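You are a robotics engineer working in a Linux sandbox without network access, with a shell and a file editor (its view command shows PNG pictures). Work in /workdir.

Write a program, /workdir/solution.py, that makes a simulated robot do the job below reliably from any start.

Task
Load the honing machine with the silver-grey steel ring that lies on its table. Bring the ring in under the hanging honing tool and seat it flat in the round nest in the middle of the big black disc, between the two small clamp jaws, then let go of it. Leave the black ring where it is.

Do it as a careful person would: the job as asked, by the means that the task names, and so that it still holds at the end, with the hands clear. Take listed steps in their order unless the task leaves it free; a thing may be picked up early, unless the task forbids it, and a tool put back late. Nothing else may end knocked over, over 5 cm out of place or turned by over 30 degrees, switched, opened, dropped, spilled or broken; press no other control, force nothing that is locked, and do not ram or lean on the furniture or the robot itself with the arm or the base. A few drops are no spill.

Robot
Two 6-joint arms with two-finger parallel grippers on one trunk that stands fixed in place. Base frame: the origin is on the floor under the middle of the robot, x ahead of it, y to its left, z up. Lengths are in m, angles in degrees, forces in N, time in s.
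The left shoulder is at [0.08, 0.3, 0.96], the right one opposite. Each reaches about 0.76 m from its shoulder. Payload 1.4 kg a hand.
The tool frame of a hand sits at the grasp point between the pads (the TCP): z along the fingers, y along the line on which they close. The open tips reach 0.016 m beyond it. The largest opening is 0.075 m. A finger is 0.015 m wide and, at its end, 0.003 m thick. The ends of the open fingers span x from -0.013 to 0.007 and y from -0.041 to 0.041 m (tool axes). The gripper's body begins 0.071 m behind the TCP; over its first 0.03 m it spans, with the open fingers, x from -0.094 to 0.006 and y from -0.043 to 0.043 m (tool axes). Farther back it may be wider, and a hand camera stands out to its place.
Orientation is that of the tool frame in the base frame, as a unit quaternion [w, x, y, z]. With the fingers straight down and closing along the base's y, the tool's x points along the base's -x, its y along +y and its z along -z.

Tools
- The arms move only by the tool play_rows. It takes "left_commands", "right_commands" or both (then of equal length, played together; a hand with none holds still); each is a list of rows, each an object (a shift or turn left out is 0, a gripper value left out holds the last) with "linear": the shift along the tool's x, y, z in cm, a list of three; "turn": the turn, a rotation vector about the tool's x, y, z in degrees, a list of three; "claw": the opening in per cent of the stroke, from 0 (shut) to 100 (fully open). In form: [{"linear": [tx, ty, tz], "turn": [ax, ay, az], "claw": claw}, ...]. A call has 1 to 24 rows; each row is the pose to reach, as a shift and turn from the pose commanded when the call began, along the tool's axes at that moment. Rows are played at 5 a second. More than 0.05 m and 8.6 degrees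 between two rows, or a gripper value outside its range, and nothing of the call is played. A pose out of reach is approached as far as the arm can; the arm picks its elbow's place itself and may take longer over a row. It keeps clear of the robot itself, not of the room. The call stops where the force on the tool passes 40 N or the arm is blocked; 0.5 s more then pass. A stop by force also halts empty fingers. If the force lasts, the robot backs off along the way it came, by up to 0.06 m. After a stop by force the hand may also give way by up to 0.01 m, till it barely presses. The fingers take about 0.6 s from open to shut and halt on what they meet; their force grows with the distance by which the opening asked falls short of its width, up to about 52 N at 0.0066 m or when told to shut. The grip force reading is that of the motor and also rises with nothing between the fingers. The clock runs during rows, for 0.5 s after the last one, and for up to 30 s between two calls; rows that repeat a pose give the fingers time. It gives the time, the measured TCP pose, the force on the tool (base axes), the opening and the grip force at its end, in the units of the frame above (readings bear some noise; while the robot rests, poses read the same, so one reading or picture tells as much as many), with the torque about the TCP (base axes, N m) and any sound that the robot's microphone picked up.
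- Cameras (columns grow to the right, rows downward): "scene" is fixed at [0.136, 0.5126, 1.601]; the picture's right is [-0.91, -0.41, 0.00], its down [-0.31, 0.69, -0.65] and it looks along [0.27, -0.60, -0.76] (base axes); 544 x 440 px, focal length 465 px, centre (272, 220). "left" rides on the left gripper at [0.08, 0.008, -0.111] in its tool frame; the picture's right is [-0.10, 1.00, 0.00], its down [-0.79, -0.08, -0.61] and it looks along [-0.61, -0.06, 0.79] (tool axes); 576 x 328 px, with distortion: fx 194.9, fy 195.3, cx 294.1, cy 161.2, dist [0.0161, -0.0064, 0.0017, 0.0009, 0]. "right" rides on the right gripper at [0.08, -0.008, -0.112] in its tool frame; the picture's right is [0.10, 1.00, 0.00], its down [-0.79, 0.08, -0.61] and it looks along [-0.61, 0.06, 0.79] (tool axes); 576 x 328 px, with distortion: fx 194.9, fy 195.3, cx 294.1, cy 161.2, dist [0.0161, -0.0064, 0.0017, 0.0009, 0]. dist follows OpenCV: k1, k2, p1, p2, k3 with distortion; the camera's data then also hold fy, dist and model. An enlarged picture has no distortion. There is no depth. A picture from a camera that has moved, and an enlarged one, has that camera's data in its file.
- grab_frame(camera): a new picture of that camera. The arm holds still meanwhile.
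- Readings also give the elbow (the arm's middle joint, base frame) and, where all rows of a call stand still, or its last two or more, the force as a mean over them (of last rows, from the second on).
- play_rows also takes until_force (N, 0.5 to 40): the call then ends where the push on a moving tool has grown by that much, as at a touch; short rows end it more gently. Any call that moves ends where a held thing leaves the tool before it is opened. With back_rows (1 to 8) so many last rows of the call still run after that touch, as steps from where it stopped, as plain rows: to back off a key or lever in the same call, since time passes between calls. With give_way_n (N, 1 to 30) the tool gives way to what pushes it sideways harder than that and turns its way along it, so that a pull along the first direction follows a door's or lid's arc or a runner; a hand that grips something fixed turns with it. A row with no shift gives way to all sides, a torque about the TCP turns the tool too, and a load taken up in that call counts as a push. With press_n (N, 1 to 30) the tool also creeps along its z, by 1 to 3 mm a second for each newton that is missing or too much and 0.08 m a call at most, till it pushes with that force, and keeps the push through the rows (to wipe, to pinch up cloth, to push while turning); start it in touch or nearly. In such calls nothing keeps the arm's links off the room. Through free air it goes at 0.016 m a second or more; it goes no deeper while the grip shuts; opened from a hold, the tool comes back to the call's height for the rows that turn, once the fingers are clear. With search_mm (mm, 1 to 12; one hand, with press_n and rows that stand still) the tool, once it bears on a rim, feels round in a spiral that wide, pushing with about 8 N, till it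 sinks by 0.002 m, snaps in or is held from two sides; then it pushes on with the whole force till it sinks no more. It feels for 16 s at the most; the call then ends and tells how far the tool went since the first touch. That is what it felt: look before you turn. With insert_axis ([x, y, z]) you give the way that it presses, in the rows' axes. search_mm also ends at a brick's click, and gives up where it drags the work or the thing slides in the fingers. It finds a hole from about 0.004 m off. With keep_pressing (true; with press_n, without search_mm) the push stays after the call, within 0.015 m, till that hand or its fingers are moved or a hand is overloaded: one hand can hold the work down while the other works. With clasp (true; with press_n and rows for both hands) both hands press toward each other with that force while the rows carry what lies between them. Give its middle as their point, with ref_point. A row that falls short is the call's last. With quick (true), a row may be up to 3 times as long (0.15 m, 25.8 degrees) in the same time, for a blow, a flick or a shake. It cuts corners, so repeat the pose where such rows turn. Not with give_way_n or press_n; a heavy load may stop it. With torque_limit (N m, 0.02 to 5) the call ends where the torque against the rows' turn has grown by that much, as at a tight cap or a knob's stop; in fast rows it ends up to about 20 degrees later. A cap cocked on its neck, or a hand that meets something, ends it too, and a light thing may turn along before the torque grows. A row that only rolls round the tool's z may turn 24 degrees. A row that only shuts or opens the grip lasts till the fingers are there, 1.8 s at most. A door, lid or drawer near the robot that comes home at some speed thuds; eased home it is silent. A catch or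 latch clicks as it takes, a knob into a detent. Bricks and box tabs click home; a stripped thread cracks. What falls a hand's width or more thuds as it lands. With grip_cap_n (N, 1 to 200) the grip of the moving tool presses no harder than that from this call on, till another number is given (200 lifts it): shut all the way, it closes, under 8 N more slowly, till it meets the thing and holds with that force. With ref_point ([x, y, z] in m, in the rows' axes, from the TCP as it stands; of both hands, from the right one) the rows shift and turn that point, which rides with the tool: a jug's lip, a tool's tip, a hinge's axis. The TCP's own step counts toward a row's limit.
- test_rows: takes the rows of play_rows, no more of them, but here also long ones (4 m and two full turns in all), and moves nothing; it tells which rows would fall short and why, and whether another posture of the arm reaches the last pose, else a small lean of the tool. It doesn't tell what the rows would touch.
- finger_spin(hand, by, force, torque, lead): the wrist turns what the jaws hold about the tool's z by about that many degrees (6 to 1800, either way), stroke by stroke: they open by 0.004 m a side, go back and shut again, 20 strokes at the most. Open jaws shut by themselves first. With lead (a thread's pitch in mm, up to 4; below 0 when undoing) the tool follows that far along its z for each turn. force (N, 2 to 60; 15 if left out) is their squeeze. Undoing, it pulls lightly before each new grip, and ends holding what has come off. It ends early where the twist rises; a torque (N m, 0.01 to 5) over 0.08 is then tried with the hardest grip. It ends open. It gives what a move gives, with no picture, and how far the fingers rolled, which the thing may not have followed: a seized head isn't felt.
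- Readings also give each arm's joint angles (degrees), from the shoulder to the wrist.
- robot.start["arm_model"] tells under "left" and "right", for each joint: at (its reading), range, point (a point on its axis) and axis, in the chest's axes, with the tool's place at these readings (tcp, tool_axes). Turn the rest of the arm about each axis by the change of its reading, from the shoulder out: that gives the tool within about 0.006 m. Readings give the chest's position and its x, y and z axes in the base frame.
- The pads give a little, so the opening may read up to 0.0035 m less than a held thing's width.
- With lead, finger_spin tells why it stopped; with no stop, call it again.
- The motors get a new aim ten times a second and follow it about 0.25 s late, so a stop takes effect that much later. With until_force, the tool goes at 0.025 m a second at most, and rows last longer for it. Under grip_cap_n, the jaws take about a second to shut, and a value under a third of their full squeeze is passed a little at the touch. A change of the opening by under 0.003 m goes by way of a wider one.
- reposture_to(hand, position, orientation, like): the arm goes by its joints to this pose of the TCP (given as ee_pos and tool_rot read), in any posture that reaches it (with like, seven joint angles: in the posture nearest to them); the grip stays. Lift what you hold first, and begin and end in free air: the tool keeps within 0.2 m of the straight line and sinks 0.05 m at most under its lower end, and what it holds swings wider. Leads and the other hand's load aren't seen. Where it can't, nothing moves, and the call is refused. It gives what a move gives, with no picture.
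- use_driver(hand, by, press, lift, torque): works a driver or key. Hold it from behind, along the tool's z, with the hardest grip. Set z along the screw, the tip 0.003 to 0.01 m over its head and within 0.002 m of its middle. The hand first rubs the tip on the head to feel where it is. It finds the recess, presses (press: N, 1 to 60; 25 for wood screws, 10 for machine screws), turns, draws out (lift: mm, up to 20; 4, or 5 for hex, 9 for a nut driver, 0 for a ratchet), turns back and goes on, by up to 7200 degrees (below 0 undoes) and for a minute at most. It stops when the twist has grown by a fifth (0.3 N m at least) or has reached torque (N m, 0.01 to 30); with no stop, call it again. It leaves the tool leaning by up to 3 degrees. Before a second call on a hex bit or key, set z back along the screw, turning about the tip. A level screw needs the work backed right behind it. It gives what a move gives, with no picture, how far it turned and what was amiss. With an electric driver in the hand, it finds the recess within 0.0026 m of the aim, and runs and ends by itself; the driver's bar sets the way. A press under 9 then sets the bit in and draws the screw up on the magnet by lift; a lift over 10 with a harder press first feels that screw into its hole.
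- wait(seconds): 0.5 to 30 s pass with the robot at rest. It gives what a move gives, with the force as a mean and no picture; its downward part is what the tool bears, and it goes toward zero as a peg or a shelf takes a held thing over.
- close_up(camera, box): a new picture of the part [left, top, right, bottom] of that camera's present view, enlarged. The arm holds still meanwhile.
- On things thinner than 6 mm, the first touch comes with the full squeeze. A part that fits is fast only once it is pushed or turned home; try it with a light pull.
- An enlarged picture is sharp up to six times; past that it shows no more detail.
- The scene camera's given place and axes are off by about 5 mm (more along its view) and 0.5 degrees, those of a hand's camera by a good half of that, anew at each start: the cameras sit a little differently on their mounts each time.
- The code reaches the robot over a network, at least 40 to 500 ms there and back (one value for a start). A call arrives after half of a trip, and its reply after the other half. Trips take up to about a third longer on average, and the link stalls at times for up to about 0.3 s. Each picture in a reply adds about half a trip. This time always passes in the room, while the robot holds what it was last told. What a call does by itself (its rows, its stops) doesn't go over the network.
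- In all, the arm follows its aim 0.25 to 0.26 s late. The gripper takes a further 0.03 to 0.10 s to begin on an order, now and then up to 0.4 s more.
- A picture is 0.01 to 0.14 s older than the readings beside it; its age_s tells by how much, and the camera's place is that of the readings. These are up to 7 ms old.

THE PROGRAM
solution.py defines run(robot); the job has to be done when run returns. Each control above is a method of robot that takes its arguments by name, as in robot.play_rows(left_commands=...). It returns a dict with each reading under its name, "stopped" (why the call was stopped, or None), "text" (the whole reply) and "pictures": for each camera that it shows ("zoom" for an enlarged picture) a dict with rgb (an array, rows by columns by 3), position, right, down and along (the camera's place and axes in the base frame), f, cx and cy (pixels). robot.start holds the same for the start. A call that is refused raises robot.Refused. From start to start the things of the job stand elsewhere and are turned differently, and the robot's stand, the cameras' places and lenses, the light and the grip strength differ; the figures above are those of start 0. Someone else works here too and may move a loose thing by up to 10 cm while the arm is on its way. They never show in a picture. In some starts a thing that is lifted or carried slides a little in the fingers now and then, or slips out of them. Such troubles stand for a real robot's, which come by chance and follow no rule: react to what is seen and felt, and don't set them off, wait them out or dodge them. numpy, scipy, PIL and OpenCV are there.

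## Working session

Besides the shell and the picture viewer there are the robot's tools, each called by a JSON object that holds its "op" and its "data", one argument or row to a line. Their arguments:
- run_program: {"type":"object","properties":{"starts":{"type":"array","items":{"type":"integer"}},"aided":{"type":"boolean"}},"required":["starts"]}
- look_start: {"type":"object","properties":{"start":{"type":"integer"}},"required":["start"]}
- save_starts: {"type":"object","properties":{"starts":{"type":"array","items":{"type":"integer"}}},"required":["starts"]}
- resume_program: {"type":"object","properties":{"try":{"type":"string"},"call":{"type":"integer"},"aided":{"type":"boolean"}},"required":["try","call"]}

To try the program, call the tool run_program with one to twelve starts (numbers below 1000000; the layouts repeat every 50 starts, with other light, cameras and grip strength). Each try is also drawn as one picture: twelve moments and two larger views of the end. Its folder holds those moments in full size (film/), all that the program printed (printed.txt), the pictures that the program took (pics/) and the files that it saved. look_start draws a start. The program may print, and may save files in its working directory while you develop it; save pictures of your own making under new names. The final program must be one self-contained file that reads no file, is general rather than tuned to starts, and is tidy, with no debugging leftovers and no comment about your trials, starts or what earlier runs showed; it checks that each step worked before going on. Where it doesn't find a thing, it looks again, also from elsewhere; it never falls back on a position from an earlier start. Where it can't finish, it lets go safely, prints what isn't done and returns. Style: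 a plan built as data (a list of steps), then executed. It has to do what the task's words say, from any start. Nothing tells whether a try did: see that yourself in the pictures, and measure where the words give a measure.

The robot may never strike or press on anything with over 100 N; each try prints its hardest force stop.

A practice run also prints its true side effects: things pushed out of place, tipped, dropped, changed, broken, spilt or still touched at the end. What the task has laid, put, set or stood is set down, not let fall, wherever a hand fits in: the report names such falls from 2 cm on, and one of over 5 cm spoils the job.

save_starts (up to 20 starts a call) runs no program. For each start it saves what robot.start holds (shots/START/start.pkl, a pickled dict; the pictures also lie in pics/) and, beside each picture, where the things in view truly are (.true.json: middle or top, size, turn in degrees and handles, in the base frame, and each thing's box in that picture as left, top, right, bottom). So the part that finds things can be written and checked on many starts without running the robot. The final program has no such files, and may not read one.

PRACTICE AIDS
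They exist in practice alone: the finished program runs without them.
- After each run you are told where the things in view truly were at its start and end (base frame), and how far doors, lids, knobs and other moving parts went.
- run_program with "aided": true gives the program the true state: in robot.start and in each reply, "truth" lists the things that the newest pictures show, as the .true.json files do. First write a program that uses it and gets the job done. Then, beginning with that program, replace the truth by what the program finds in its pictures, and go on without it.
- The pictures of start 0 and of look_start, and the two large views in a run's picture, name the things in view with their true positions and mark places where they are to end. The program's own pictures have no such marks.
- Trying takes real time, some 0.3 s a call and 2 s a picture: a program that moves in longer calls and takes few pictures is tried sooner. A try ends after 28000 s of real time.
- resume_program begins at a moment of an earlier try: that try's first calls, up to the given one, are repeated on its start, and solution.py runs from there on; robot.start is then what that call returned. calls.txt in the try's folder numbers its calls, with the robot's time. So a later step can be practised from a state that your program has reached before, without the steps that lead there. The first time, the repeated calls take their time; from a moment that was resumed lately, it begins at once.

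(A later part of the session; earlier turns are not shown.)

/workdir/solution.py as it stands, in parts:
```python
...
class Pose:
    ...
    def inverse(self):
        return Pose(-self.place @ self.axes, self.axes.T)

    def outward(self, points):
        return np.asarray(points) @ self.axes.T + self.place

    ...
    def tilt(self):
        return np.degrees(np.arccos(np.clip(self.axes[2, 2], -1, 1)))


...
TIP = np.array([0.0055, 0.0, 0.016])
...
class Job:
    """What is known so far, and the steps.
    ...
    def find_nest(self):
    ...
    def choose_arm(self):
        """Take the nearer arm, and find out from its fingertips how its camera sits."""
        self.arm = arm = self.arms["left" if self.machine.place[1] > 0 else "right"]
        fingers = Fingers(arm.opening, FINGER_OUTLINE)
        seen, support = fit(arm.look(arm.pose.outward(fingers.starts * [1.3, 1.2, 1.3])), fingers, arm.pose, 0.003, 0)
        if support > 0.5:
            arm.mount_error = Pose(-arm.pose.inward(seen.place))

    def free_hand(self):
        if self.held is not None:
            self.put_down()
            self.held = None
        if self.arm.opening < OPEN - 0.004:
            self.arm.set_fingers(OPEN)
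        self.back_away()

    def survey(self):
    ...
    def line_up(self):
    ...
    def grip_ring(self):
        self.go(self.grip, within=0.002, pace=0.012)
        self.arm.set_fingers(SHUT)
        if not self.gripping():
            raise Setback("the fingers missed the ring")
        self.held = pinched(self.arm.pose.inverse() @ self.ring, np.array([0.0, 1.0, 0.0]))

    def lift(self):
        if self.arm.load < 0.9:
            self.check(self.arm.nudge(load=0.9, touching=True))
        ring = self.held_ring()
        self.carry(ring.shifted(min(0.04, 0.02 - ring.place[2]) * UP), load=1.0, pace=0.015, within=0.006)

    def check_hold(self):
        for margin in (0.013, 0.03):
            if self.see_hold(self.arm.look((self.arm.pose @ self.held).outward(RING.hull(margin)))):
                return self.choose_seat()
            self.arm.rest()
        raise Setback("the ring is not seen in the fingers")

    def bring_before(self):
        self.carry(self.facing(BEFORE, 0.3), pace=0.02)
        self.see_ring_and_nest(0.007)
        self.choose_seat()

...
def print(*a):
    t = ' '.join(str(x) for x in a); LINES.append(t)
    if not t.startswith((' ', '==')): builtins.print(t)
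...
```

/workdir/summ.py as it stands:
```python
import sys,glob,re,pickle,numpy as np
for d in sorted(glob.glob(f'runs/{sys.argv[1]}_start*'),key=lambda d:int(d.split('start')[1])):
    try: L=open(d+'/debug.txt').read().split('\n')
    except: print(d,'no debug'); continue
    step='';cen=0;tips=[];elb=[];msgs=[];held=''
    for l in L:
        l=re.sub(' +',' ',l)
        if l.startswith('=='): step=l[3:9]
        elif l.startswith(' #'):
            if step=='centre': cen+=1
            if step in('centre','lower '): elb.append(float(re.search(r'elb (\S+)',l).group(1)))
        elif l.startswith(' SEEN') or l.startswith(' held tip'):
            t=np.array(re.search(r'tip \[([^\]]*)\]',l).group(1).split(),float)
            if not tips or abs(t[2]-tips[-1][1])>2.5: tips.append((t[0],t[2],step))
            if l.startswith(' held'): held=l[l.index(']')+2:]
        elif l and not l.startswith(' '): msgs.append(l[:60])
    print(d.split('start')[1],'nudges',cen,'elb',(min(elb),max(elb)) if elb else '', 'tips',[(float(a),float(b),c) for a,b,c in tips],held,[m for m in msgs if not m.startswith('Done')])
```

```bash
cd /workdir && python3 summ.py 016
```

```text
6 nudges 0 elb (28.7, 31.0) tips [(-2.7, 11.7, 'check ')] [-0. 66.5 0. ] cost 1.31 reach 3.6 seat [ 0.2 1. -22. ] ['check the hold: the ring has to be gripped anew']
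8 nudges 1 elb (61.9, 62.2) tips [(2.5, 12.5, 'check ')] [-0. 63.8 0. ] cost 0.16 reach 30.0 seat [0. 0. 9.4] []
11 nudges 2 elb (23.7, 24.8) tips [(-0.0, 11.8, 'check '), (0.0, 16.4, 'bring '), (-0.1, 11.2, 'check ')] [-0. 66.5 0. ] cost 1.32 reach 2.0 seat [ 0.2 1. -22.3] ['check the hold: the ring has to be gripped anew', 'check the hold: the ring has to be gripped anew', 'bring the ring under the tool: the ring has left the fingers', 'check the hold: the ring has to be gripped anew']
13 nudges 3 elb (29.1, 31.1) tips [(-0.8, 12.5, 'check ')] [-0. 66.4 0. ] cost 2.34 reach 1.4 seat [ 0. 0. -22.2] ['check the hold: the ring has to be gripped anew', 'check the hold: the ring has to be gripped anew', 'check the hold: the ring has to be gripped anew', 'check the hold: the ring has to be gripped anew', 'check the hold: the ring has to be gripped anew']
16 nudges 2 elb (34.3, 35.4) tips [(-0.7, 10.2, 'check '), (0.2, 21.3, 'bring '), (-0.7, 11.8, 'check '), (-0.5, 15.8, 'centre')] [-0. 65.7 0. ] cost 0.58 reach 5.8 seat [ 0.1 1. -15.9] ['bring the ring before the nest: the ring has to be gripped a']
17 nudges 1 elb (71.3, 71.3) tips [(3.8, 15.1, 'check '), (5.0, 18.3, 'bring ')] [-0. 63.5 0. ] cost 0.13 reach 30.0 seat [-0.1 -1. -8.1] []
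18 nudges 2 elb (42.0, 42.5) tips [(-1.8, 12.1, 'check ')] [-0. 64.7 0. ] cost 0.20 reach 13.8 seat [ 0.1 1. -9.3] []
19 nudges 2 elb (57.9, 58.1) tips [(2.1, 13.0, 'check ')] [-0. 64. 0.] cost 0.12 reach 30.0 seat [0. 0. 9.3] []
```

```bash
cd /workdir && for s in 13 11; do echo start $s; grep -v "      bright" runs/016_start$s/debug.txt | sed 's/  */ /g' | grep -E "fit NEST|grip \[|held tip|SEEN|^[a-z]|STOP|== (line|check the hold|bring)|fit RING sup 0.[5-9].*in-machine \[-[12]" | cut -c1-200 | tail -32; done
```

```text
start 13
check the hold: the ring has to be gripped anew
 fit NEST_ON_DISC sup 0.65 moved [-2.2 2.5 -0.9] turned [ 0.1 -0.1 -0.1] in-machine [-2.2 2.5 4.1]
 fit RING sup 0.69 moved [ 6.5 2.2 -2.4] turned [-0.8 -0.9 0. ] in-machine [-193.5 124.2 -32.4]
 fit RING sup 0.64 moved [ 2.4 -0.1 1.3] turned [0.7 0.5 0. ] in-machine [-213.6 -20.1 -28.7]
 fit RING sup 0.62 moved [ 2.6 -0.6 -1.1] turned [-0.5 -2.1 -0. ] in-machine [-211. -20.7 -29.8]
== line up with the ring t 168.0 call 97
 fit RING sup 0.66 moved [ 1.6 -4.4 -4.3] turned [-0.2 -1.3 0. ] in-machine [-209.4 -25.1 -34. ]
 fit RING sup 0.59 moved [1.2 2. 0.2] turned [0.1 0. 0. ] in-machine [-209.8 -18.7 -29.6]
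 fit RING sup 0.59 moved [1.1 1.9 0.2] turned [0.1 0. 0. ] in-machine [-209.9 -18.7 -29.6]
 grip [-22.7 67.2 0. ] [-213.6 -19.7 -18.3] ring [-211. -20.7 -29.8] [-1.3 0.1] TRUE ring [-209. -27. -30.] tilt 0
== check the hold t 184.7 call 106
 fit RING sup 0.62 moved [-1.2 -0.1 -0.3] turned [0.4 0.4 0. ] in-machine [-212.4 -21. 9.9]
 fit RING sup 0.63 moved [-1.2 -0.1 -0.3] turned [0.4 0.3 0. ] in-machine [-212.4 -21. 9.9]
 fit RING sup 0.63 moved [-1.3 -0.1 6.7] turned [0.4 0.4 0. ] in-machine [-212.5 -21. 9.9]
 held tip [-0.8 0.1 12.5] [-0. 66.7 0. ] cost 5.62 reach 5.7 seat [ -0.6 -3. -22.5]
== bring the ring before the nest t 184.7 call 107
 fit NEST sup 0.65 moved [-1.9 5.1 4. ] turned [ 0.2 -1.1 0. ] in-machine [-1.9 5.1 4. ]
 SEEN ring [-93.1 -3.7 19.8] tilt [0.7 0.1] tip [-0.7 -0.2 12.6] [-0. 66.4 0. ] TRUE ring [-93. -6. 20.] tilt 1
 held tip [-0.7 -0.2 12.6] [-0. 66.4 0. ] cost 2.34 reach 1.4 seat [ 0. 0. -22.2]
== bring the ring under the tool t 188.5 call 109
 fit NEST sup 0.68 moved [ 2. -0.4 -0.1] turned [-0.8 0.3 0. ] in-machine [ 2. -0.4 -0.1]
 SEEN ring [-0.3 -0.4 21.7] tilt [-1.7 -0.2] tip [-0.3 -0.3 13.4] [-0. 66.7 0. ] TRUE ring [-1. 0. 21.] tilt 2
 fit NEST sup 0.69 moved [ 1.9 -1.4 1.9] turned [-0.1 -0.2 0. ] in-machine [ 1.9 -1.4 1.9]
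 SEEN ring [-1.5 0.3 15.1] tilt [-1.8 -0.1] tip [-0.4 -0.1 12.5] [-0. 66.6 0. ] TRUE ring [-2. 0. 15.] tilt 2
 fit NEST sup 0.70 moved [-0.6 -0.1 -0.5] turned [ 0.1 -0. 0. ] in-machine [-0.6 -0.1 -0.5]
 SEEN ring [ 2. -1.3 21.2] tilt [-3. 0.3] tip [-0.6 -0.1 12.5] [-0. 66.6 0. ] TRUE ring [ 2. -1. 21.] tilt 3
 fit RING sup 0.66 moved [-0.3 0. 0. ] turned [-0. 0. -0.] in-machine [-1. -0.3 18.9]
 fit NEST sup 0.69 moved [-1.3 0.2 -0.1] turned [-0. 0. 0.] in-machine [-1.3 0.2 -0.1]
 SEEN ring [ 0.3 -0.4 19. ] tilt [-2.2 -0.1] tip [-0.4 -0. 12.4] [-0. 66.6 0. ] TRUE ring [ 0. 0. 19.] tilt 2
 fit NEST sup 0.68 moved [-0.2 0.2 -0.8] turned [0.1 0.1 0. ] in-machine [-0.2 0.2 -0.8]
 SEEN ring [ 1. -0.7 6.4] tilt [-0.6 -0.7] tip [-0.4 0.1 12.6] [-0. 67.6 0. ] TRUE ring [ 1. -1. 7.] tilt 2
 fit NEST sup 0.68 moved [-6.3 -2.3 0.3] turned [-0.1 0.4 0. ] in-machine [-6.3 -2.3 0.3]
start 11
 fit RING sup 0.71 moved [ 4.5 -0.3 -2.7] turned [0.9 0.4 0.2] in-machine [-190.4 1.3 -25.4]
 fit RING sup 0.56 moved [ 1.7 1.5 -0.2] turned [ 0. -0.2 -0. ] in-machine [-193.3 3.1 -23. ]
 fit RING sup 0.56 moved [ 1.7 1.5 -0.2] turned [ 0. -0.2 -0. ] in-machine [-193.3 3.1 -23. ]
 grip [-0.3 80.5 0. ] [-200.3 1.2 -12.2] ring [-195. 1.6 -22.7] [-14.4 -1.9] TRUE ring [-196. -4. -24.] tilt 13
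== check the hold t 169.1 call 87
 fit RING sup 0.61 moved [-1.8 0.9 -0.1] turned [0.6 0.5 0.2] in-machine [-195.3 2. 15.4]
 fit RING sup 0.61 moved [-1.8 0.9 -0.1] turned [0.6 0.5 0.2] in-machine [-195.3 2. 15.4]
 fit RING sup 0.61 moved [-1.8 0.9 6.9] turned [0.6 0.5 0.2] in-machine [-195.3 2. 15.4]
 held tip [-0.1 -0.7 11.2] [-0. 66.6 0. ] cost 4.67 reach 5.2 seat [ -0.6 -3. -22.4]
== bring the ring before the nest t 169.1 call 88
 fit NEST sup 0.63 moved [-4.1 3.9 5.1] turned [ 0.1 -1.4 0. ] in-machine [-4.1 3.9 5.1]
 fit NEST sup 0.63 moved [-4.1 3.9 5.1] turned [ 0.1 -1.4 0. ] in-machine [-4.1 3.9 5.1]
 fit NEST sup 0.62 moved [-4.1 3.8 -6.9] turned [ 0.1 -1.4 0. ] in-machine [-4.1 3.8 5.1]
 fit NEST sup 0.63 moved [-4.1 3.9 17.1] turned [ 0.1 -1.4 0. ] in-machine [-4.1 3.9 5.1]
 SEEN ring [-89.7 -4.5 18.5] tilt [1.3 0.2] tip [-0.8 -0.7 11.4] [-0. 66.5 0. ] TRUE ring [-90. -6. 18.] tilt 1
 held tip [-0.8 -0.7 11.4] [-0. 66.5 0. ] cost 1.32 reach 2.0 seat [ 0.2 1. -22.3]
== bring the ring under the tool t 172.9 call 90
 fit NEST sup 0.61 moved [-0.2 -0.1 1.7] turned [-0.7 -0. 0. ] in-machine [-0.2 -0.1 1.7]
 fit NEST sup 0.61 moved [-0.2 -0.1 1.7] turned [-0.7 -0. 0. ] in-machine [-0.2 -0.1 1.7]
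 fit NEST sup 0.61 moved [ -0.2 -0.1 -10.3] turned [-0.7 -0. 0. ] in-machine [-0.2 -0.1 1.7]
 fit NEST sup 0.61 moved [-0.2 -0.1 13.7] turned [-0.7 -0. 0. ] in-machine [-0.2 -0.1 1.7]
 SEEN ring [ 2.2 -0.9 23.5] tilt [-1.4 -0.1] tip [ 1.4 -0.3 11.6] [-0. 66.2 0. ] TRUE ring [ 4. -1. 24.] tilt 1
 fit NEST sup 0.64 moved [ 0.5 -0.4 0.8] turned [-0.1 -0. 0. ] in-machine [ 0.5 -0.4 0.8]
 SEEN ring [ 3. -0.5 22.9] tilt [-0.8 -0.3] tip [-0.6 -0.9 11.3] [-0. 66.3 0. ] TRUE ring [ 3. 0. 23.] tilt 1
 fit NEST sup 0.64 moved [-0.1 -0.1 0.3] turned [0. 0. 0.] in-machine [-0.1 -0.1 0.3]
 SEEN ring [ 0.7 -0.9 21.2] tilt [ 0.1 -0.5] tip [-1.4 -1.1 11.4] [-0. 66.4 0. ] TRUE ring [ 0. -1. 21.] tilt 1
 fit NEST sup 0.62 moved [ 0.1 -0.3 -0.5] turned [ 0.1 -0.1 0. ] in-machine [ 0.1 -0.3 -0.5]
 fit NEST sup 0.62 moved [ 0.1 -0.3 -0.6] turned [ 0.1 -0.1 0. ] in-machine [ 0.1 -0.3 -0.6]
 fit NEST sup 0.62 moved [ 0.1 -0.3 -12.5] turned [ 0.1 -0.1 0. ] in-machine [ 0.1 -0.3 -0.5]
 fit NEST sup 0.62 moved [ 0. -0.2 11.4] turned [ 0.1 -0.1 0. ] in-machine [ 0. -0.2 -0.6]
 SEEN ring [ 0.8 -0.5 0.1] tilt [ 1. -0.8] tip [ 0.4 -1.1 13.7] [-0. 66.7 0. ] TRUE ring [ 1. -1. 0.] tilt 1
 fit NEST sup 0.71 moved [-6.2 -2.3 -3.1] turned [0.2 0.5 0. ] in-machine [-6.2 -2.3 -3.1]
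```

```bash
cd /workdir && cat src/[a-y]_*.py > solution.py; cat >> solution.py <<'EOF'
np.set_printoptions(precision=1, suppress=True, linewidth=200)
_hold = hold
def run(robot):
    global hold
    job = Job(robot); job.find_nest(); job.choose_arm(); arm = job.arm
    job.choose_seat = lambda: None
    def show(tag):
        h = job.held.inverse(); print('  ', tag, 'tip', 1000*h.outward(TIP), 'slant %.1f' % (180-h.tilt()), 'opening %.1f' % (1000*arm.opening))
    for past in (-0.004, -0.006, -0.008):
        try:
            job.free_hand(); job.survey()
            hold = lambda slant, p: _hold(slant, past)
            print('past', past)
            job.line_up(); job.grip_ring(); show('grip'); job.lift(); job.check_hold(); show('lift'); job.bring_before(); show('before')
        except Setback as e: print('SETBACK', e)
    job.free_hand()
EOF
```

```text
(no output)
```

{"op": "run_program", "data": {
  "starts": [13,6,18],
  "aided": true
}}

```text
start 13: the program ran to its end; ended at 101 s after 56 calls; force stops 0; side effects: none; picture: runs/017_start13/film.png
truly, at the start (base frame, m): raw ring middle [0.515, -0.027, 0.871], turned 62.0 degrees; honing nest top [0.73, 0.02, 0.89], turned -90.0 degrees; master ring middle [0.533, 0.137, 0.871], turned -90.0 degrees; clamp jaw middle [0.73, 0.089, 0.909], slid to -0.0 (shut 0.0, open 0.022); clamp jaw middle [0.73, -0.049, 0.909], slid to -0.0 (shut 0.0, open 0.022)
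truly, at the end (base frame, m): raw ring middle [0.519, 0.001, 0.871], turned 54.0 degrees; honing nest top [0.73, 0.02, 0.89], turned -90.0 degrees; master ring middle [0.533, 0.137, 0.871], turned -90.0 degrees; clamp jaw middle [0.73, 0.089, 0.909], slid to -0.0 (shut 0.0, open 0.022); clamp jaw middle [0.73, -0.049, 0.909], slid to -0.0 (shut 0.0, open 0.022); honing mandrel middle [0.73, 0.02, 1.196], turned to 0.0 degrees (shut 0.0, open 360.0)
truly, parts that move: clamp jaw slides from 0 (shut) to 22 (open) mm: -0 at the start, -0 to -0 on the way, -0 at the end; honing mandrel turns from 0 (shut) to 360 (open) degrees: 0 at the start, 0 to 0 on the way, 0 at the end
past -0.004
   grip tip [-4.3 -1.2 11.9] slant 65.7 opening 59.1
   lift tip [-3.3 -0.2 11.8] slant 66.4 opening 59.1
   before tip [-3.2 -0.6 12. ] slant 66.2 opening 59.1
past -0.006
SETBACK the fingers missed the ring
past -0.008
   grip tip [-7.6  0.3 10.7] slant 66.0 opening 58.9
   lift tip [-5.6 -0.2 10.4] slant 66.5 opening 58.9
   before tip [-5.9 -0.5 10.4] slant 66.2 opening 58.9

start 6: the program ran to its end; ended at 101 s after 55 calls; force stops 0; side effects: none; picture: runs/017_start6/film.png
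truly, at the start (base frame, m): raw ring middle [0.52, -0.045, 0.871], turned -157.0 degrees; honing nest top [0.73, 0.02, 0.89], turned -90.0 degrees; master ring middle [0.526, 0.137, 0.871], turned -90.0 degrees; clamp jaw middle [0.73, 0.089, 0.909], slid to -0.0 (shut 0.0, open 0.022); clamp jaw middle [0.73, -0.049, 0.909], slid to -0.0 (shut 0.0, open 0.022)
truly, at the end (base frame, m): raw ring middle [0.532, -0.002, 0.871], turned -157.0 degrees; honing nest top [0.73, 0.02, 0.89], turned -90.0 degrees; master ring middle [0.526, 0.137, 0.871], turned -90.0 degrees; clamp jaw middle [0.73, 0.089, 0.909], slid to -0.0 (shut 0.0, open 0.022); clamp jaw middle [0.73, -0.049, 0.909], slid to -0.0 (shut 0.0, open 0.022); honing mandrel middle [0.73, 0.02, 1.196], turned to 0.0 degrees (shut 0.0, open 360.0)
truly, parts that move: clamp jaw slides from 0 (shut) to 22 (open) mm: -0 at the start, -0 to -0 on the way, -0 at the end; honing mandrel turns from 0 (shut) to 360 (open) degrees: 0 at the start, 0 to 0 on the way, 0 at the end
past -0.004
   grip tip [-3.3 -0.1 11.8] slant 66.4 opening 59.2
   lift tip [-1.8  0.5 11.9] slant 67.0 opening 59.2
   before tip [-2.3  0.  12. ] slant 66.9 opening 59.2
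past -0.006
   grip tip [-6.4 -0.5 10.6] slant 66.2 opening 59.1
   lift tip [-2.3 -0.4 10.8] slant 66.8 opening 59.1
   before tip [-4.8  0.1 10.6] slant 66.7 opening 59.1
past -0.008
SETBACK the fingers missed the ring

start 18: the program ran to its end; ended at 132 s after 69 calls; force stops 0; side effects: none; picture: runs/017_start18/film.png
truly, at the start (base frame, m): raw ring middle [0.518, -0.056, 0.871], turned -101.0 degrees; honing nest top [0.73, 0.02, 0.89], turned -90.0 degrees; master ring middle [0.56, 0.174, 0.871], turned -90.0 degrees; clamp jaw middle [0.73, 0.089, 0.909], slid to -0.0 (shut 0.0, open 0.022); clamp jaw middle [0.73, -0.049, 0.909], slid to -0.0 (shut 0.0, open 0.022)
truly, at the end (base frame, m): raw ring middle [0.517, 0.024, 0.871], turned -116.0 degrees; honing nest top [0.73, 0.02, 0.89], turned -90.0 degrees; master ring middle [0.56, 0.174, 0.871], turned -90.0 degrees; clamp jaw middle [0.73, 0.089, 0.909], slid to -0.0 (shut 0.0, open 0.022); clamp jaw middle [0.73, -0.049, 0.909], slid to -0.0 (shut 0.0, open 0.022); honing mandrel middle [0.73, 0.02, 1.196], turned to 0.0 degrees (shut 0.0, open 360.0)
truly, parts that move: clamp jaw slides from 0 (shut) to 22 (open) mm: -0 at the start, -0 to -0 on the way, -0 at the end; honing mandrel turns from 0 (shut) to 360 (open) degrees: 0 at the start, 0 to 0 on the way, 0 at the end
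past -0.004
   grip tip [-4.7 -0.6 12.3] slant 64.2 opening 59.1
   lift tip [-4.8  0.4 12.6] slant 65.1 opening 59.1
   before tip [-3.1 -0.2 12.5] slant 64.9 opening 59.1
past -0.006
   grip tip [-5.3 -0.5 12.5] slant 64.2 opening 59.3
   lift tip [-3.6 -0.1 12.8] slant 65.1 opening 59.3
   before tip [-2.8 -0.3 12.8] slant 64.8 opening 59.3
past -0.008
   grip tip [-9.  -0.6  9.5] slant 63.9 opening 57.5
   lift tip [-12.8  -0.1   9.8] slant 64.6 opening 57.5
   before tip [-12.6   0.1   9.5] slant 63.9 opening 57.5
```

```bash
cd /workdir && ls && cat build.sh && wc -l src/* && cat src/d_job.py
```

```text
F.pkl
S.pkl
build.sh
dev.py
e1.py
e2.py
e3.py
explib.py
geo.py
kin.py
m1.png
m2.png
mont.py
parts.py
pics
runs
shots
solution.py
src
src_v1
start0
summ.py
t1.py
t10.py
t2.py
t3.py
t4.py
t5.py
t6.py
t7.py
t8.py
t9.py
vis.py
xl.py
#!/bin/sh
cd /workdir
if [ "$1" = final ]; then cat src/[a-y]_*.py > solution.py; else cat src/[a-z]_*.py > solution.py; fi
python3 -c "import solution"
  292 src/a_vision.py
  110 src/b_things.py
  169 src/c_arm.py
  397 src/d_job.py
   81 src/z_debug.py
 1049 total
# ----------------------------------------------------------------------------------------- the job

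NEST_HEIGHT, NEST_AREA = 0.89, ((0.45, 0.95), (-0.35, 0.35))  # where to search, in the base frame
LOOKOUTS = [(-0.28, 0.0, 0.10, 38), (-0.26, -0.12, 0.14, 30), (-0.26, 0.12, 0.14, 30)]  # the hand's x, y, z, slant
APPROACH = [(0.070, 0.020, 0.006), (0.048, 0.005, 0.003)]  # over and behind the grip; how far off the ring may be
BEFORE = np.array([-0.095, 0.0, 0.022])  # the carried ring's place before it goes under the tool
HOVER = 0.019  # its height while it is centred
SILVER = 0.25  # the least brightness of the silver ring, as a share of the table's
AFRESH = "free the hand"


class Setback(Exception):
    """A step did not work; the job goes on from the step named."""

    def __init__(self, what, resume=AFRESH):
        super().__init__(what)
        self.resume = resume


def tightness(margin):
    return np.exp(-margin / 0.003)


class Job:
    """What is known so far, and the steps.

    machine and ring are poses as the hand's camera last saw them, grip is the hand's pose to take the ring,
    held is the ring's pose in the hand, and seat is where the ring is to end, in the machine's frame.
    """

    def __init__(self, robot):
        self.robot = robot
        self.arms = {side: Arm(robot, side) for side in ("left", "right")}
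        self.arm = self.machine = self.ring = self.grip = self.held = self.seat = None
        self.others, self.regrips = [], 0

    # Choosing poses

    def facing(self, place, share=1.0):
        """A level pose at a place of the machine, turned by this share of the arm's heading there."""
        return Pose(place, turn([0, 0, share * self.arm.heading(self.machine.outward(place))]))

    def room_at(self, hands, opening, drums=()):
        points = self.arm.points(opening)
        return room(np.vstack([hand.outward(points) for hand in hands]), [*self.others, *drums])

    def best_seat(self, held, leans=range(-4, 5)):
        """The ring's pose in the nest that leaves the hand the most room and reach, and how awkward it is."""
        options = []
        for lean, share in product(leans, (1.0, 0.7, 0.4)):
            seat = self.facing([0, 0, 0], share) @ Pose(axes=turn([0, lean, 0]))
            hand = seat @ held.inverse()
            space = self.room_at([hand.shifted(z * UP) for z in (0.003, HOVER + 0.005)], LOOSE)
            reach = self.arm.spare_reach(self.machine @ hand)
            options.append((seat, tightness(space) + tightness(reach) + (lean / 4) ** 2))
        return min(options, key=lambda option: option[1])

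    def best_grip(self):
        """The hand's pose to take the ring: one that also suits the nest, if the ring's place allows it."""
        reach = self.arm.spare_reach(self.machine @ self.facing([0, 0, 0]) @ hold(64, 0))
        past = np.clip(reach - 0.008, -0.0025, 0.002)
        ring = self.machine.inverse() @ self.ring
        heading, options = self.arm.heading(self.ring.place), []
        for slant in (*range(20, 60, 4), *range(60, 67), 70, 74):
            awkward = min(self.best_seat(hold(slant, past).inverse(), leans=[0])[1], 4 + abs(slant - 63) / 50)
            for swing in range(-60, 61, 10):
                across = turn([0, 0, heading + swing])[:, 1]
                hand = pinched(ring, across) @ hold(slant, past)
                way = [approach(hand, over, behind) for over, behind, _ in APPROACH]
                space = self.room_at([hand, *way], OPEN, [NEST_DRUM])
                cost = awkward + tightness(space - 0.002) + (6 * across @ ring.axes[:, 2]) ** 2
                options.append((cost + ((swing + 0.3 * heading) / 80) ** 2, space, self.machine @ hand))
        for _, space, hand in sorted(options, key=lambda option: option[0]):
            if space > -0.004 and self.arm.spare_reach(hand) > -0.003:
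                return hand
        raise Setback("there is no room to grip the ring")

    def choose_seat(self):
        self.seat, awkward = self.best_seat(self.held)
        barely_held = self.held.inward(TIP)[2] > RING.top - 0.002 and self.regrips < 2
        if barely_held or awkward > 3 + self.regrips:
            self.regrips += 1
            raise Setback("the ring has to be gripped anew")

    # Looking

    def overviews(self):
        """Views of the whole machine, each with the heights at which its camera may take the nest to be."""
        yield View(self.robot.grab_frame(camera="scene")["pictures"]["scene"]), [NEST_HEIGHT]
        for arm in self.arms.values():
            place = arm.home_pose.place + 0.2 * UP
            arm.move(Pose(place, arm.pose.axes))
            arm.move(Pose(place, hand_axes(bearing(np.mean(NEST_AREA, axis=1) - place[:2]), 25)))
            yield arm.look(), NEST_HEIGHT + np.arange(-0.04, 0.041, 0.008)

    def adopt(self, machine, view):
        """Take over the machine's pose as seen in this view, with the hand's axes set by it."""
        correction = self.arm.square_up(machine)
        self.machine, view.camera = Pose(correction.outward(machine.place)), correction @ view.camera

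    def see_nest(self, view, spread, ring):
        """Find the nest in a close view, partly hidden by the ring; tells whether it was found."""
        tries = [(self.machine, spread, 1 + 150 * spread)]
        tries += [(self.machine.shifted(rise * UP), 0.004 + spread, 2) for rise in (0, 0.012, -0.012)]
        machine, support = best_fit(view, NEST, tries, [(RING, ring)])
        if support > 0.55:
            self.adopt(machine, view)
        return support > 0.55

    def see_hold(self, view):
        """Find the ring in the fingers, where it may have slid; tells whether it was found."""
        hand = self.arm.pose
        guess = hand @ self.held
        tries = [(guess, 0.002, 2), (guess, 0.005, 5), (guess.shifted(-0.007 * UP), 0.004, 8)]
        ring, support = best_fit(view, RING, tries, [(NEST, self.machine)])
        if support > 0.5:
            self.held = pinched(hand.inverse() @ ring, np.array([0.0, 1.0, 0.0]))
        return support > 0.5

    def see_ring_and_nest(self, spread):
        """Look at the held ring and the nest in one picture; gives the ring in the machine's frame."""
        for margin in (0.005 + spread, 0.03):
            ring = self.arm.pose @ self.held
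            view = self.arm.look(np.vstack([ring.outward(RING.hull(0.008)), self.machine.outward(NEST.hull(margin))]))
            if self.see_hold(view) and self.see_nest(view, spread, self.arm.pose @ self.held):
                return self.held_ring()
            self.arm.rest()
        raise Setback("the ring and the nest are not both seen", "lift the ring")

    def see_silver_ring(self, view):
        """Search a view of the table for the silver ring, and then look closer; gives its pose or None."""
        least = SILVER * table_brightness(view, self.machine)
        rings = lying_rings(view, self.machine)
        dark = [self.machine.inward(ring.place) for ring in rings if brightness(view, ring) < least]
        self.others = [(x, y, RING.radius, TABLE, z + RING.top) for x, y, z in dark]
        groups = [[ring] for ring in rings if brightness(view, ring) >= least]
        groups += [[self.machine @ place for place in places] for places in ODD_PLACES]
        best, best_support = None, 0.5
        for guesses in groups:
            close = self.arm.look(np.vstack([guess.outward(RING.hull(0.013)) for guess in guesses]))
            ring, support = best_fit(close, RING, [(guess, 0.005, 6) for guess in guesses], [(NEST, self.machine)])
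            if support > best_support and brightness(close, ring) >= least:
                best, best_support = ring, support
            if best_support > 0.57:
                break
        return best

    # Moving

    def gripping(self):
        return abs(self.arm.opening - 2 * RING.radius) < 0.004

    def check(self, stopped):
        if self.held is not None and not self.gripping():
            self.held, self.arm.load = None, 0.0
            raise Setback("the ring has left the fingers")
        if stopped:
            raise Setback(f"the arm was stopped ({stopped})")

    def go(self, goal, within=np.inf, **how):
        """Move the hand to a pose, and correct a few times if it is to come within a distance of it."""
        self.check(self.arm.move(goal, **how))
        for _ in range(3):
            if np.linalg.norm(goal.place - self.arm.pose.place) > within:
                self.check(self.arm.move(goal))

    def held_ring(self):
        """The held ring's pose in the machine's frame."""
        return self.machine.inverse() @ self.arm.pose @ self.held

    def carry(self, ring, **how):
        """Bring the held ring to a pose in the machine's frame."""
        self.go(self.machine @ ring @ self.held.inverse(), **how)

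    def ring_motion(self, joints):
        """How the held ring moves with each joint, in m per degree."""
        return self.arm.forward(joints, self.held.place)[1][:3]

    def shoulder_turn(self, joints, rise):
        """The turn of the shoulder alone that raises the held ring by so much."""
        return np.eye(6)[Arm.SHOULDER] * rise / self.ring_motion(joints)[2, Arm.SHOULDER]

    def hover(self):
        """The hand's pose from which the shoulder alone lowers the ring into its seat."""
        joints = self.arm.solve(self.machine @ self.seat @ self.held.inverse(), self.arm.joints)
        return self.arm.forward(joints + self.shoulder_turn(joints, HOVER))[0]

    def put_down(self):
        """Set the held ring on a free spot at the front of the table."""
        def freedom(y):
            return min([0.13] + [np.hypot(x + 0.212, other - y) for x, other, *_ in self.others]) - 0.1 * abs(y)

        self.lift()
        if self.held_ring().place[0] > BEFORE[0] + 0.01:
            self.carry(Pose(BEFORE, self.held_ring().axes))
        spot = self.facing([-0.212, max(np.linspace(-0.1, 0.1, 11), key=freedom), TABLE], 0.7)
        self.carry(spot.shifted(0.04 * UP), pace=0.02)
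        self.carry(spot, pace=0.008, touching=True)
        self.check(self.arm.nudge(load=0.0, touching=True))

    def back_away(self):
        hand = self.arm.pose
        rise = 0.085 - self.machine.inward(hand.place)[2]
        if rise > 0.01:
            self.go(hand.shifted(rise * UP - 0.07 * hand.axes[:, 2] * [1, 1, 0]), pace=0.015)

    # Steps

    def find_nest(self):
        for view, heights in self.overviews():
            score, x, y, z = max((*circle_votes(view, Pose([0, 0, z]), NEST_AREA, NEST_CIRCLES)[0], z) for z in heights)
            nest, support = fit(view, NEST, Pose([x, y, z]), 0.004, 0.3)
            if score > 0.45 and support > 0.4:
                self.machine = Pose(nest.place)
                return
        raise Setback("the nest is not seen", "find the nest")

    def choose_arm(self):
        """Take the nearer arm, and find out from its fingertips how its camera sits."""
        self.arm = arm = self.arms["left" if self.machine.place[1] > 0 else "right"]
        fingers = Fingers(arm.opening, FINGER_OUTLINE)
        seen, support = fit(arm.look(arm.pose.outward(fingers.starts * [1.3, 1.2, 1.3])), fingers, arm.pose, 0.003, 0)
        if support > 0.5:
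            arm.mount_error = Pose(-arm.pose.inward(seen.place))

    def free_hand(self):
        if self.held is not None:
            self.put_down()
            self.held = None
        if self.arm.opening < OPEN - 0.004:
            self.arm.set_fingers(OPEN)
        self.back_away()

    def survey(self):
        aside = 0.03 if self.arm.side == "left" else -0.04
        for x, y, z, slant in LOOKOUTS:
            place = self.machine.outward([x, y + aside, z])
            self.go(Pose(place, hand_axes(bearing(self.machine.place - place), slant)), pace=0.035)
            view = self.arm.look()
            tries = [(self.machine.shifted(rise * UP), 0.016, 3) for rise in (0.005, -0.01, -0.025, 0.02)]
            machine, support = best_fit(view, NEST_ON_DISC, tries)
            if support < 0.52:
                continue
            self.adopt(machine, view)
            ring = self.see_silver_ring(view)
            if ring is None:
                continue
            self.ring = Pose(ring.place) if ring.tilt() < 6 else ring
            if np.linalg.norm(self.machine.inward(ring.place)) < RIM:
                raise Setback("the ring lies in the nest already", "check the seat")
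            return
        raise Setback("the silver ring is not seen")

    def line_up(self):
        self.grip = self.best_grip()
        for over, behind, spread in APPROACH:
            self.go(approach(self.grip, over, behind))
            view = self.arm.look(self.ring.outward(RING.hull(2 * spread + 0.005)))
            tries = [(self.ring, spread, 2), (self.ring, 2 * spread, 4)]
            ring, support = best_fit(view, RING, tries, [(NEST, self.machine)])
            if support < 0.48:
                raise Setback("the ring is no longer where it was")
            self.machine = self.machine.shifted(ring.place - self.ring.place)
            across = turn([0, 0, bearing(self.grip.axes[:, 1])])[:, 0]
            self.grip = pinched(ring, across) @ pinched(self.ring, across).inverse() @ self.grip
            self.ring = ring

    def grip_ring(self):
        self.go(self.grip, within=0.002, pace=0.012)
        self.arm.set_fingers(SHUT)
        if not self.gripping():
            raise Setback("the fingers missed the ring")
        self.held = pinched(self.arm.pose.inverse() @ self.ring, np.array([0.0, 1.0, 0.0]))

    def lift(self):
        if self.arm.load < 0.9:
            self.check(self.arm.nudge(load=0.9, touching=True))
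        ring = self.held_ring()
        self.carry(ring.shifted(min(0.04, 0.02 - ring.place[2]) * UP), load=1.0, pace=0.015, within=0.006)

    def check_hold(self):
        for margin in (0.013, 0.03):
            if self.see_hold(self.arm.look((self.arm.pose @ self.held).outward(RING.hull(margin)))):
                return self.choose_seat()
            self.arm.rest()
        raise Setback("the ring is not seen in the fingers")

    def bring_before(self):
        self.carry(self.facing(BEFORE, 0.3), pace=0.02)
        self.see_ring_and_nest(0.007)
        self.choose_seat()

    def bring_under(self):
        ring = self.held_ring()
        if not HOVER - 0.004 < ring.place[2] < HOVER + 0.009:
            self.carry(Pose(BEFORE + [0.01, 0, 0], ring.axes), within=0.005)
        self.go(self.hover(), pace=0.012)

    def centre(self):
        """Steer with the wrist until lowering by the shoulder will land the ring in the nest."""
        for attempt in range(10):
            ring, joints = self.see_ring_and_nest(0.0015 if attempt else 0.003), self.arm.joints
            motion = self.ring_motion(joints)
            miss = (ring.place + motion @ self.shoulder_turn(joints, RIM - ring.place[2]))[:2]
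            if ring.place[2] < RIM - 0.003 or np.linalg.norm(miss) < 0.0009 + 0.0001 * attempt:
                return
            landing = motion[:2] - np.outer(motion[:2, Arm.SHOULDER], motion[2]) / motion[2, Arm.SHOULDER]
            change = np.zeros(6)
            change[Arm.WRIST] = np.linalg.solve(landing[:, Arm.WRIST], -miss)
            change[np.abs(change) < 0.2] = 0
            height = ring.place[2] + motion[2] @ change
            if not RIM + 0.003 < height < HOVER + 0.008:
                change += self.shoulder_turn(joints, HOVER - height)
            after = self.arm.forward(joints + change)[0] @ self.held
            if Pose(axes=self.seat.axes.T @ after.axes).tilt() > 4.5:
                self.go(self.hover())
            else:
                self.check(self.arm.nudge(change))

    def lower(self):
        drop = self.held_ring().place[2] + 0.002
        self.check(self.arm.nudge(self.shoulder_turn(self.arm.joints, -drop), touching=True))
        if self.see_ring_and_nest(0.0015).place[2] > RIM - 0.003:
            raise Setback("the ring has not gone into the nest", "centre the ring over the nest")
        self.check(self.arm.nudge(load=0.0, touching=True))

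    def let_go(self):
        self.held = None
        self.arm.set_fingers(LOOSE)
        if self.gripping():
            raise Setback("the fingers have not opened")
        self.back_away()

    def check_seat(self):
        self.go(self.machine @ self.facing([0, 0, 0], 0.7) @ Pose([-0.10, 0, 0.08], hand_axes(0, 50)))
        view = self.arm.look(self.machine.outward(NEST.hull(0.02)))
        if not self.see_nest(view, 0.005, self.machine):
            raise Setback("the nest is not seen from close by")
        tries = [(self.machine, 0.003, 3), (self.machine.shifted(0.005 * UP), 0.005, 7)]
        self.ring, support = best_fit(view, RING, tries, [(NEST, self.machine)])
        if support < 0.52:
            raise Setback("the ring is not seen in the nest")
        ring = self.machine.inverse() @ self.ring
        if np.hypot(*ring.place[:2]) > 0.004 or ring.place[2] > 0.003 or ring.tilt() > 4:
            self.arm.set_fingers(OPEN)
            raise Setback("the ring does not lie flat in the nest", "line up with the ring")

    def withdraw(self):
        self.go(self.machine @ self.facing([0, 0, 0], 0.7) @ Pose([-0.25, 0, 0.12], hand_axes(0, 40)))


Step = namedtuple("Step", "name action")
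PLAN = [Step("find the nest", Job.find_nest),
        Step("choose the arm", Job.choose_arm),
        Step("free the hand", Job.free_hand),
        Step("look over the table", Job.survey),
        Step("line up with the ring", Job.line_up),
        Step("grip the ring", Job.grip_ring),
        Step("lift the ring", Job.lift),
        Step("check the hold", Job.check_hold),
        Step("bring the ring before the nest", Job.bring_before),
        Step("bring the ring under the tool", Job.bring_under),
        Step("centre the ring over the nest", Job.centre),
        Step("lower the ring into the nest", Job.lower),
        Step("let go", Job.let_go),
        Step("check the seat", Job.check_seat),
        Step("withdraw", Job.withdraw)]
MOST_SETBACKS = 6  # at one step; every third one starts afresh


def give_up(job, undone):
    """Leave the ring lying and the hand clear, and tell what is not done."""
    for _ in range(3 if job.arm else 0):
        try:
            job.free_hand()
            job.withdraw()
            break
        except (Setback, job.robot.Refused) as trouble:
            print(f"letting go: {trouble}")
    print("Not done: " + "; ".join(undone))


def run(robot):
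    job, names, setbacks = Job(robot), [step.name for step in PLAN], Counter()
    index = 0
    while index < len(PLAN):
        try:
            PLAN[index].action(job)
            index += 1
        except (Setback, robot.Refused) as setback:
            print(f"{names[index]}: {setback}")
            setbacks[index] += 1
            if setbacks[index] >= MOST_SETBACKS:
                return give_up(job, names[index:])
            resume = getattr(setback, "resume", AFRESH) if setbacks[index] % 3 else AFRESH
            index = names.index(resume) if job.arm else 0
    print("Done: the ring lies flat in the nest.")
```

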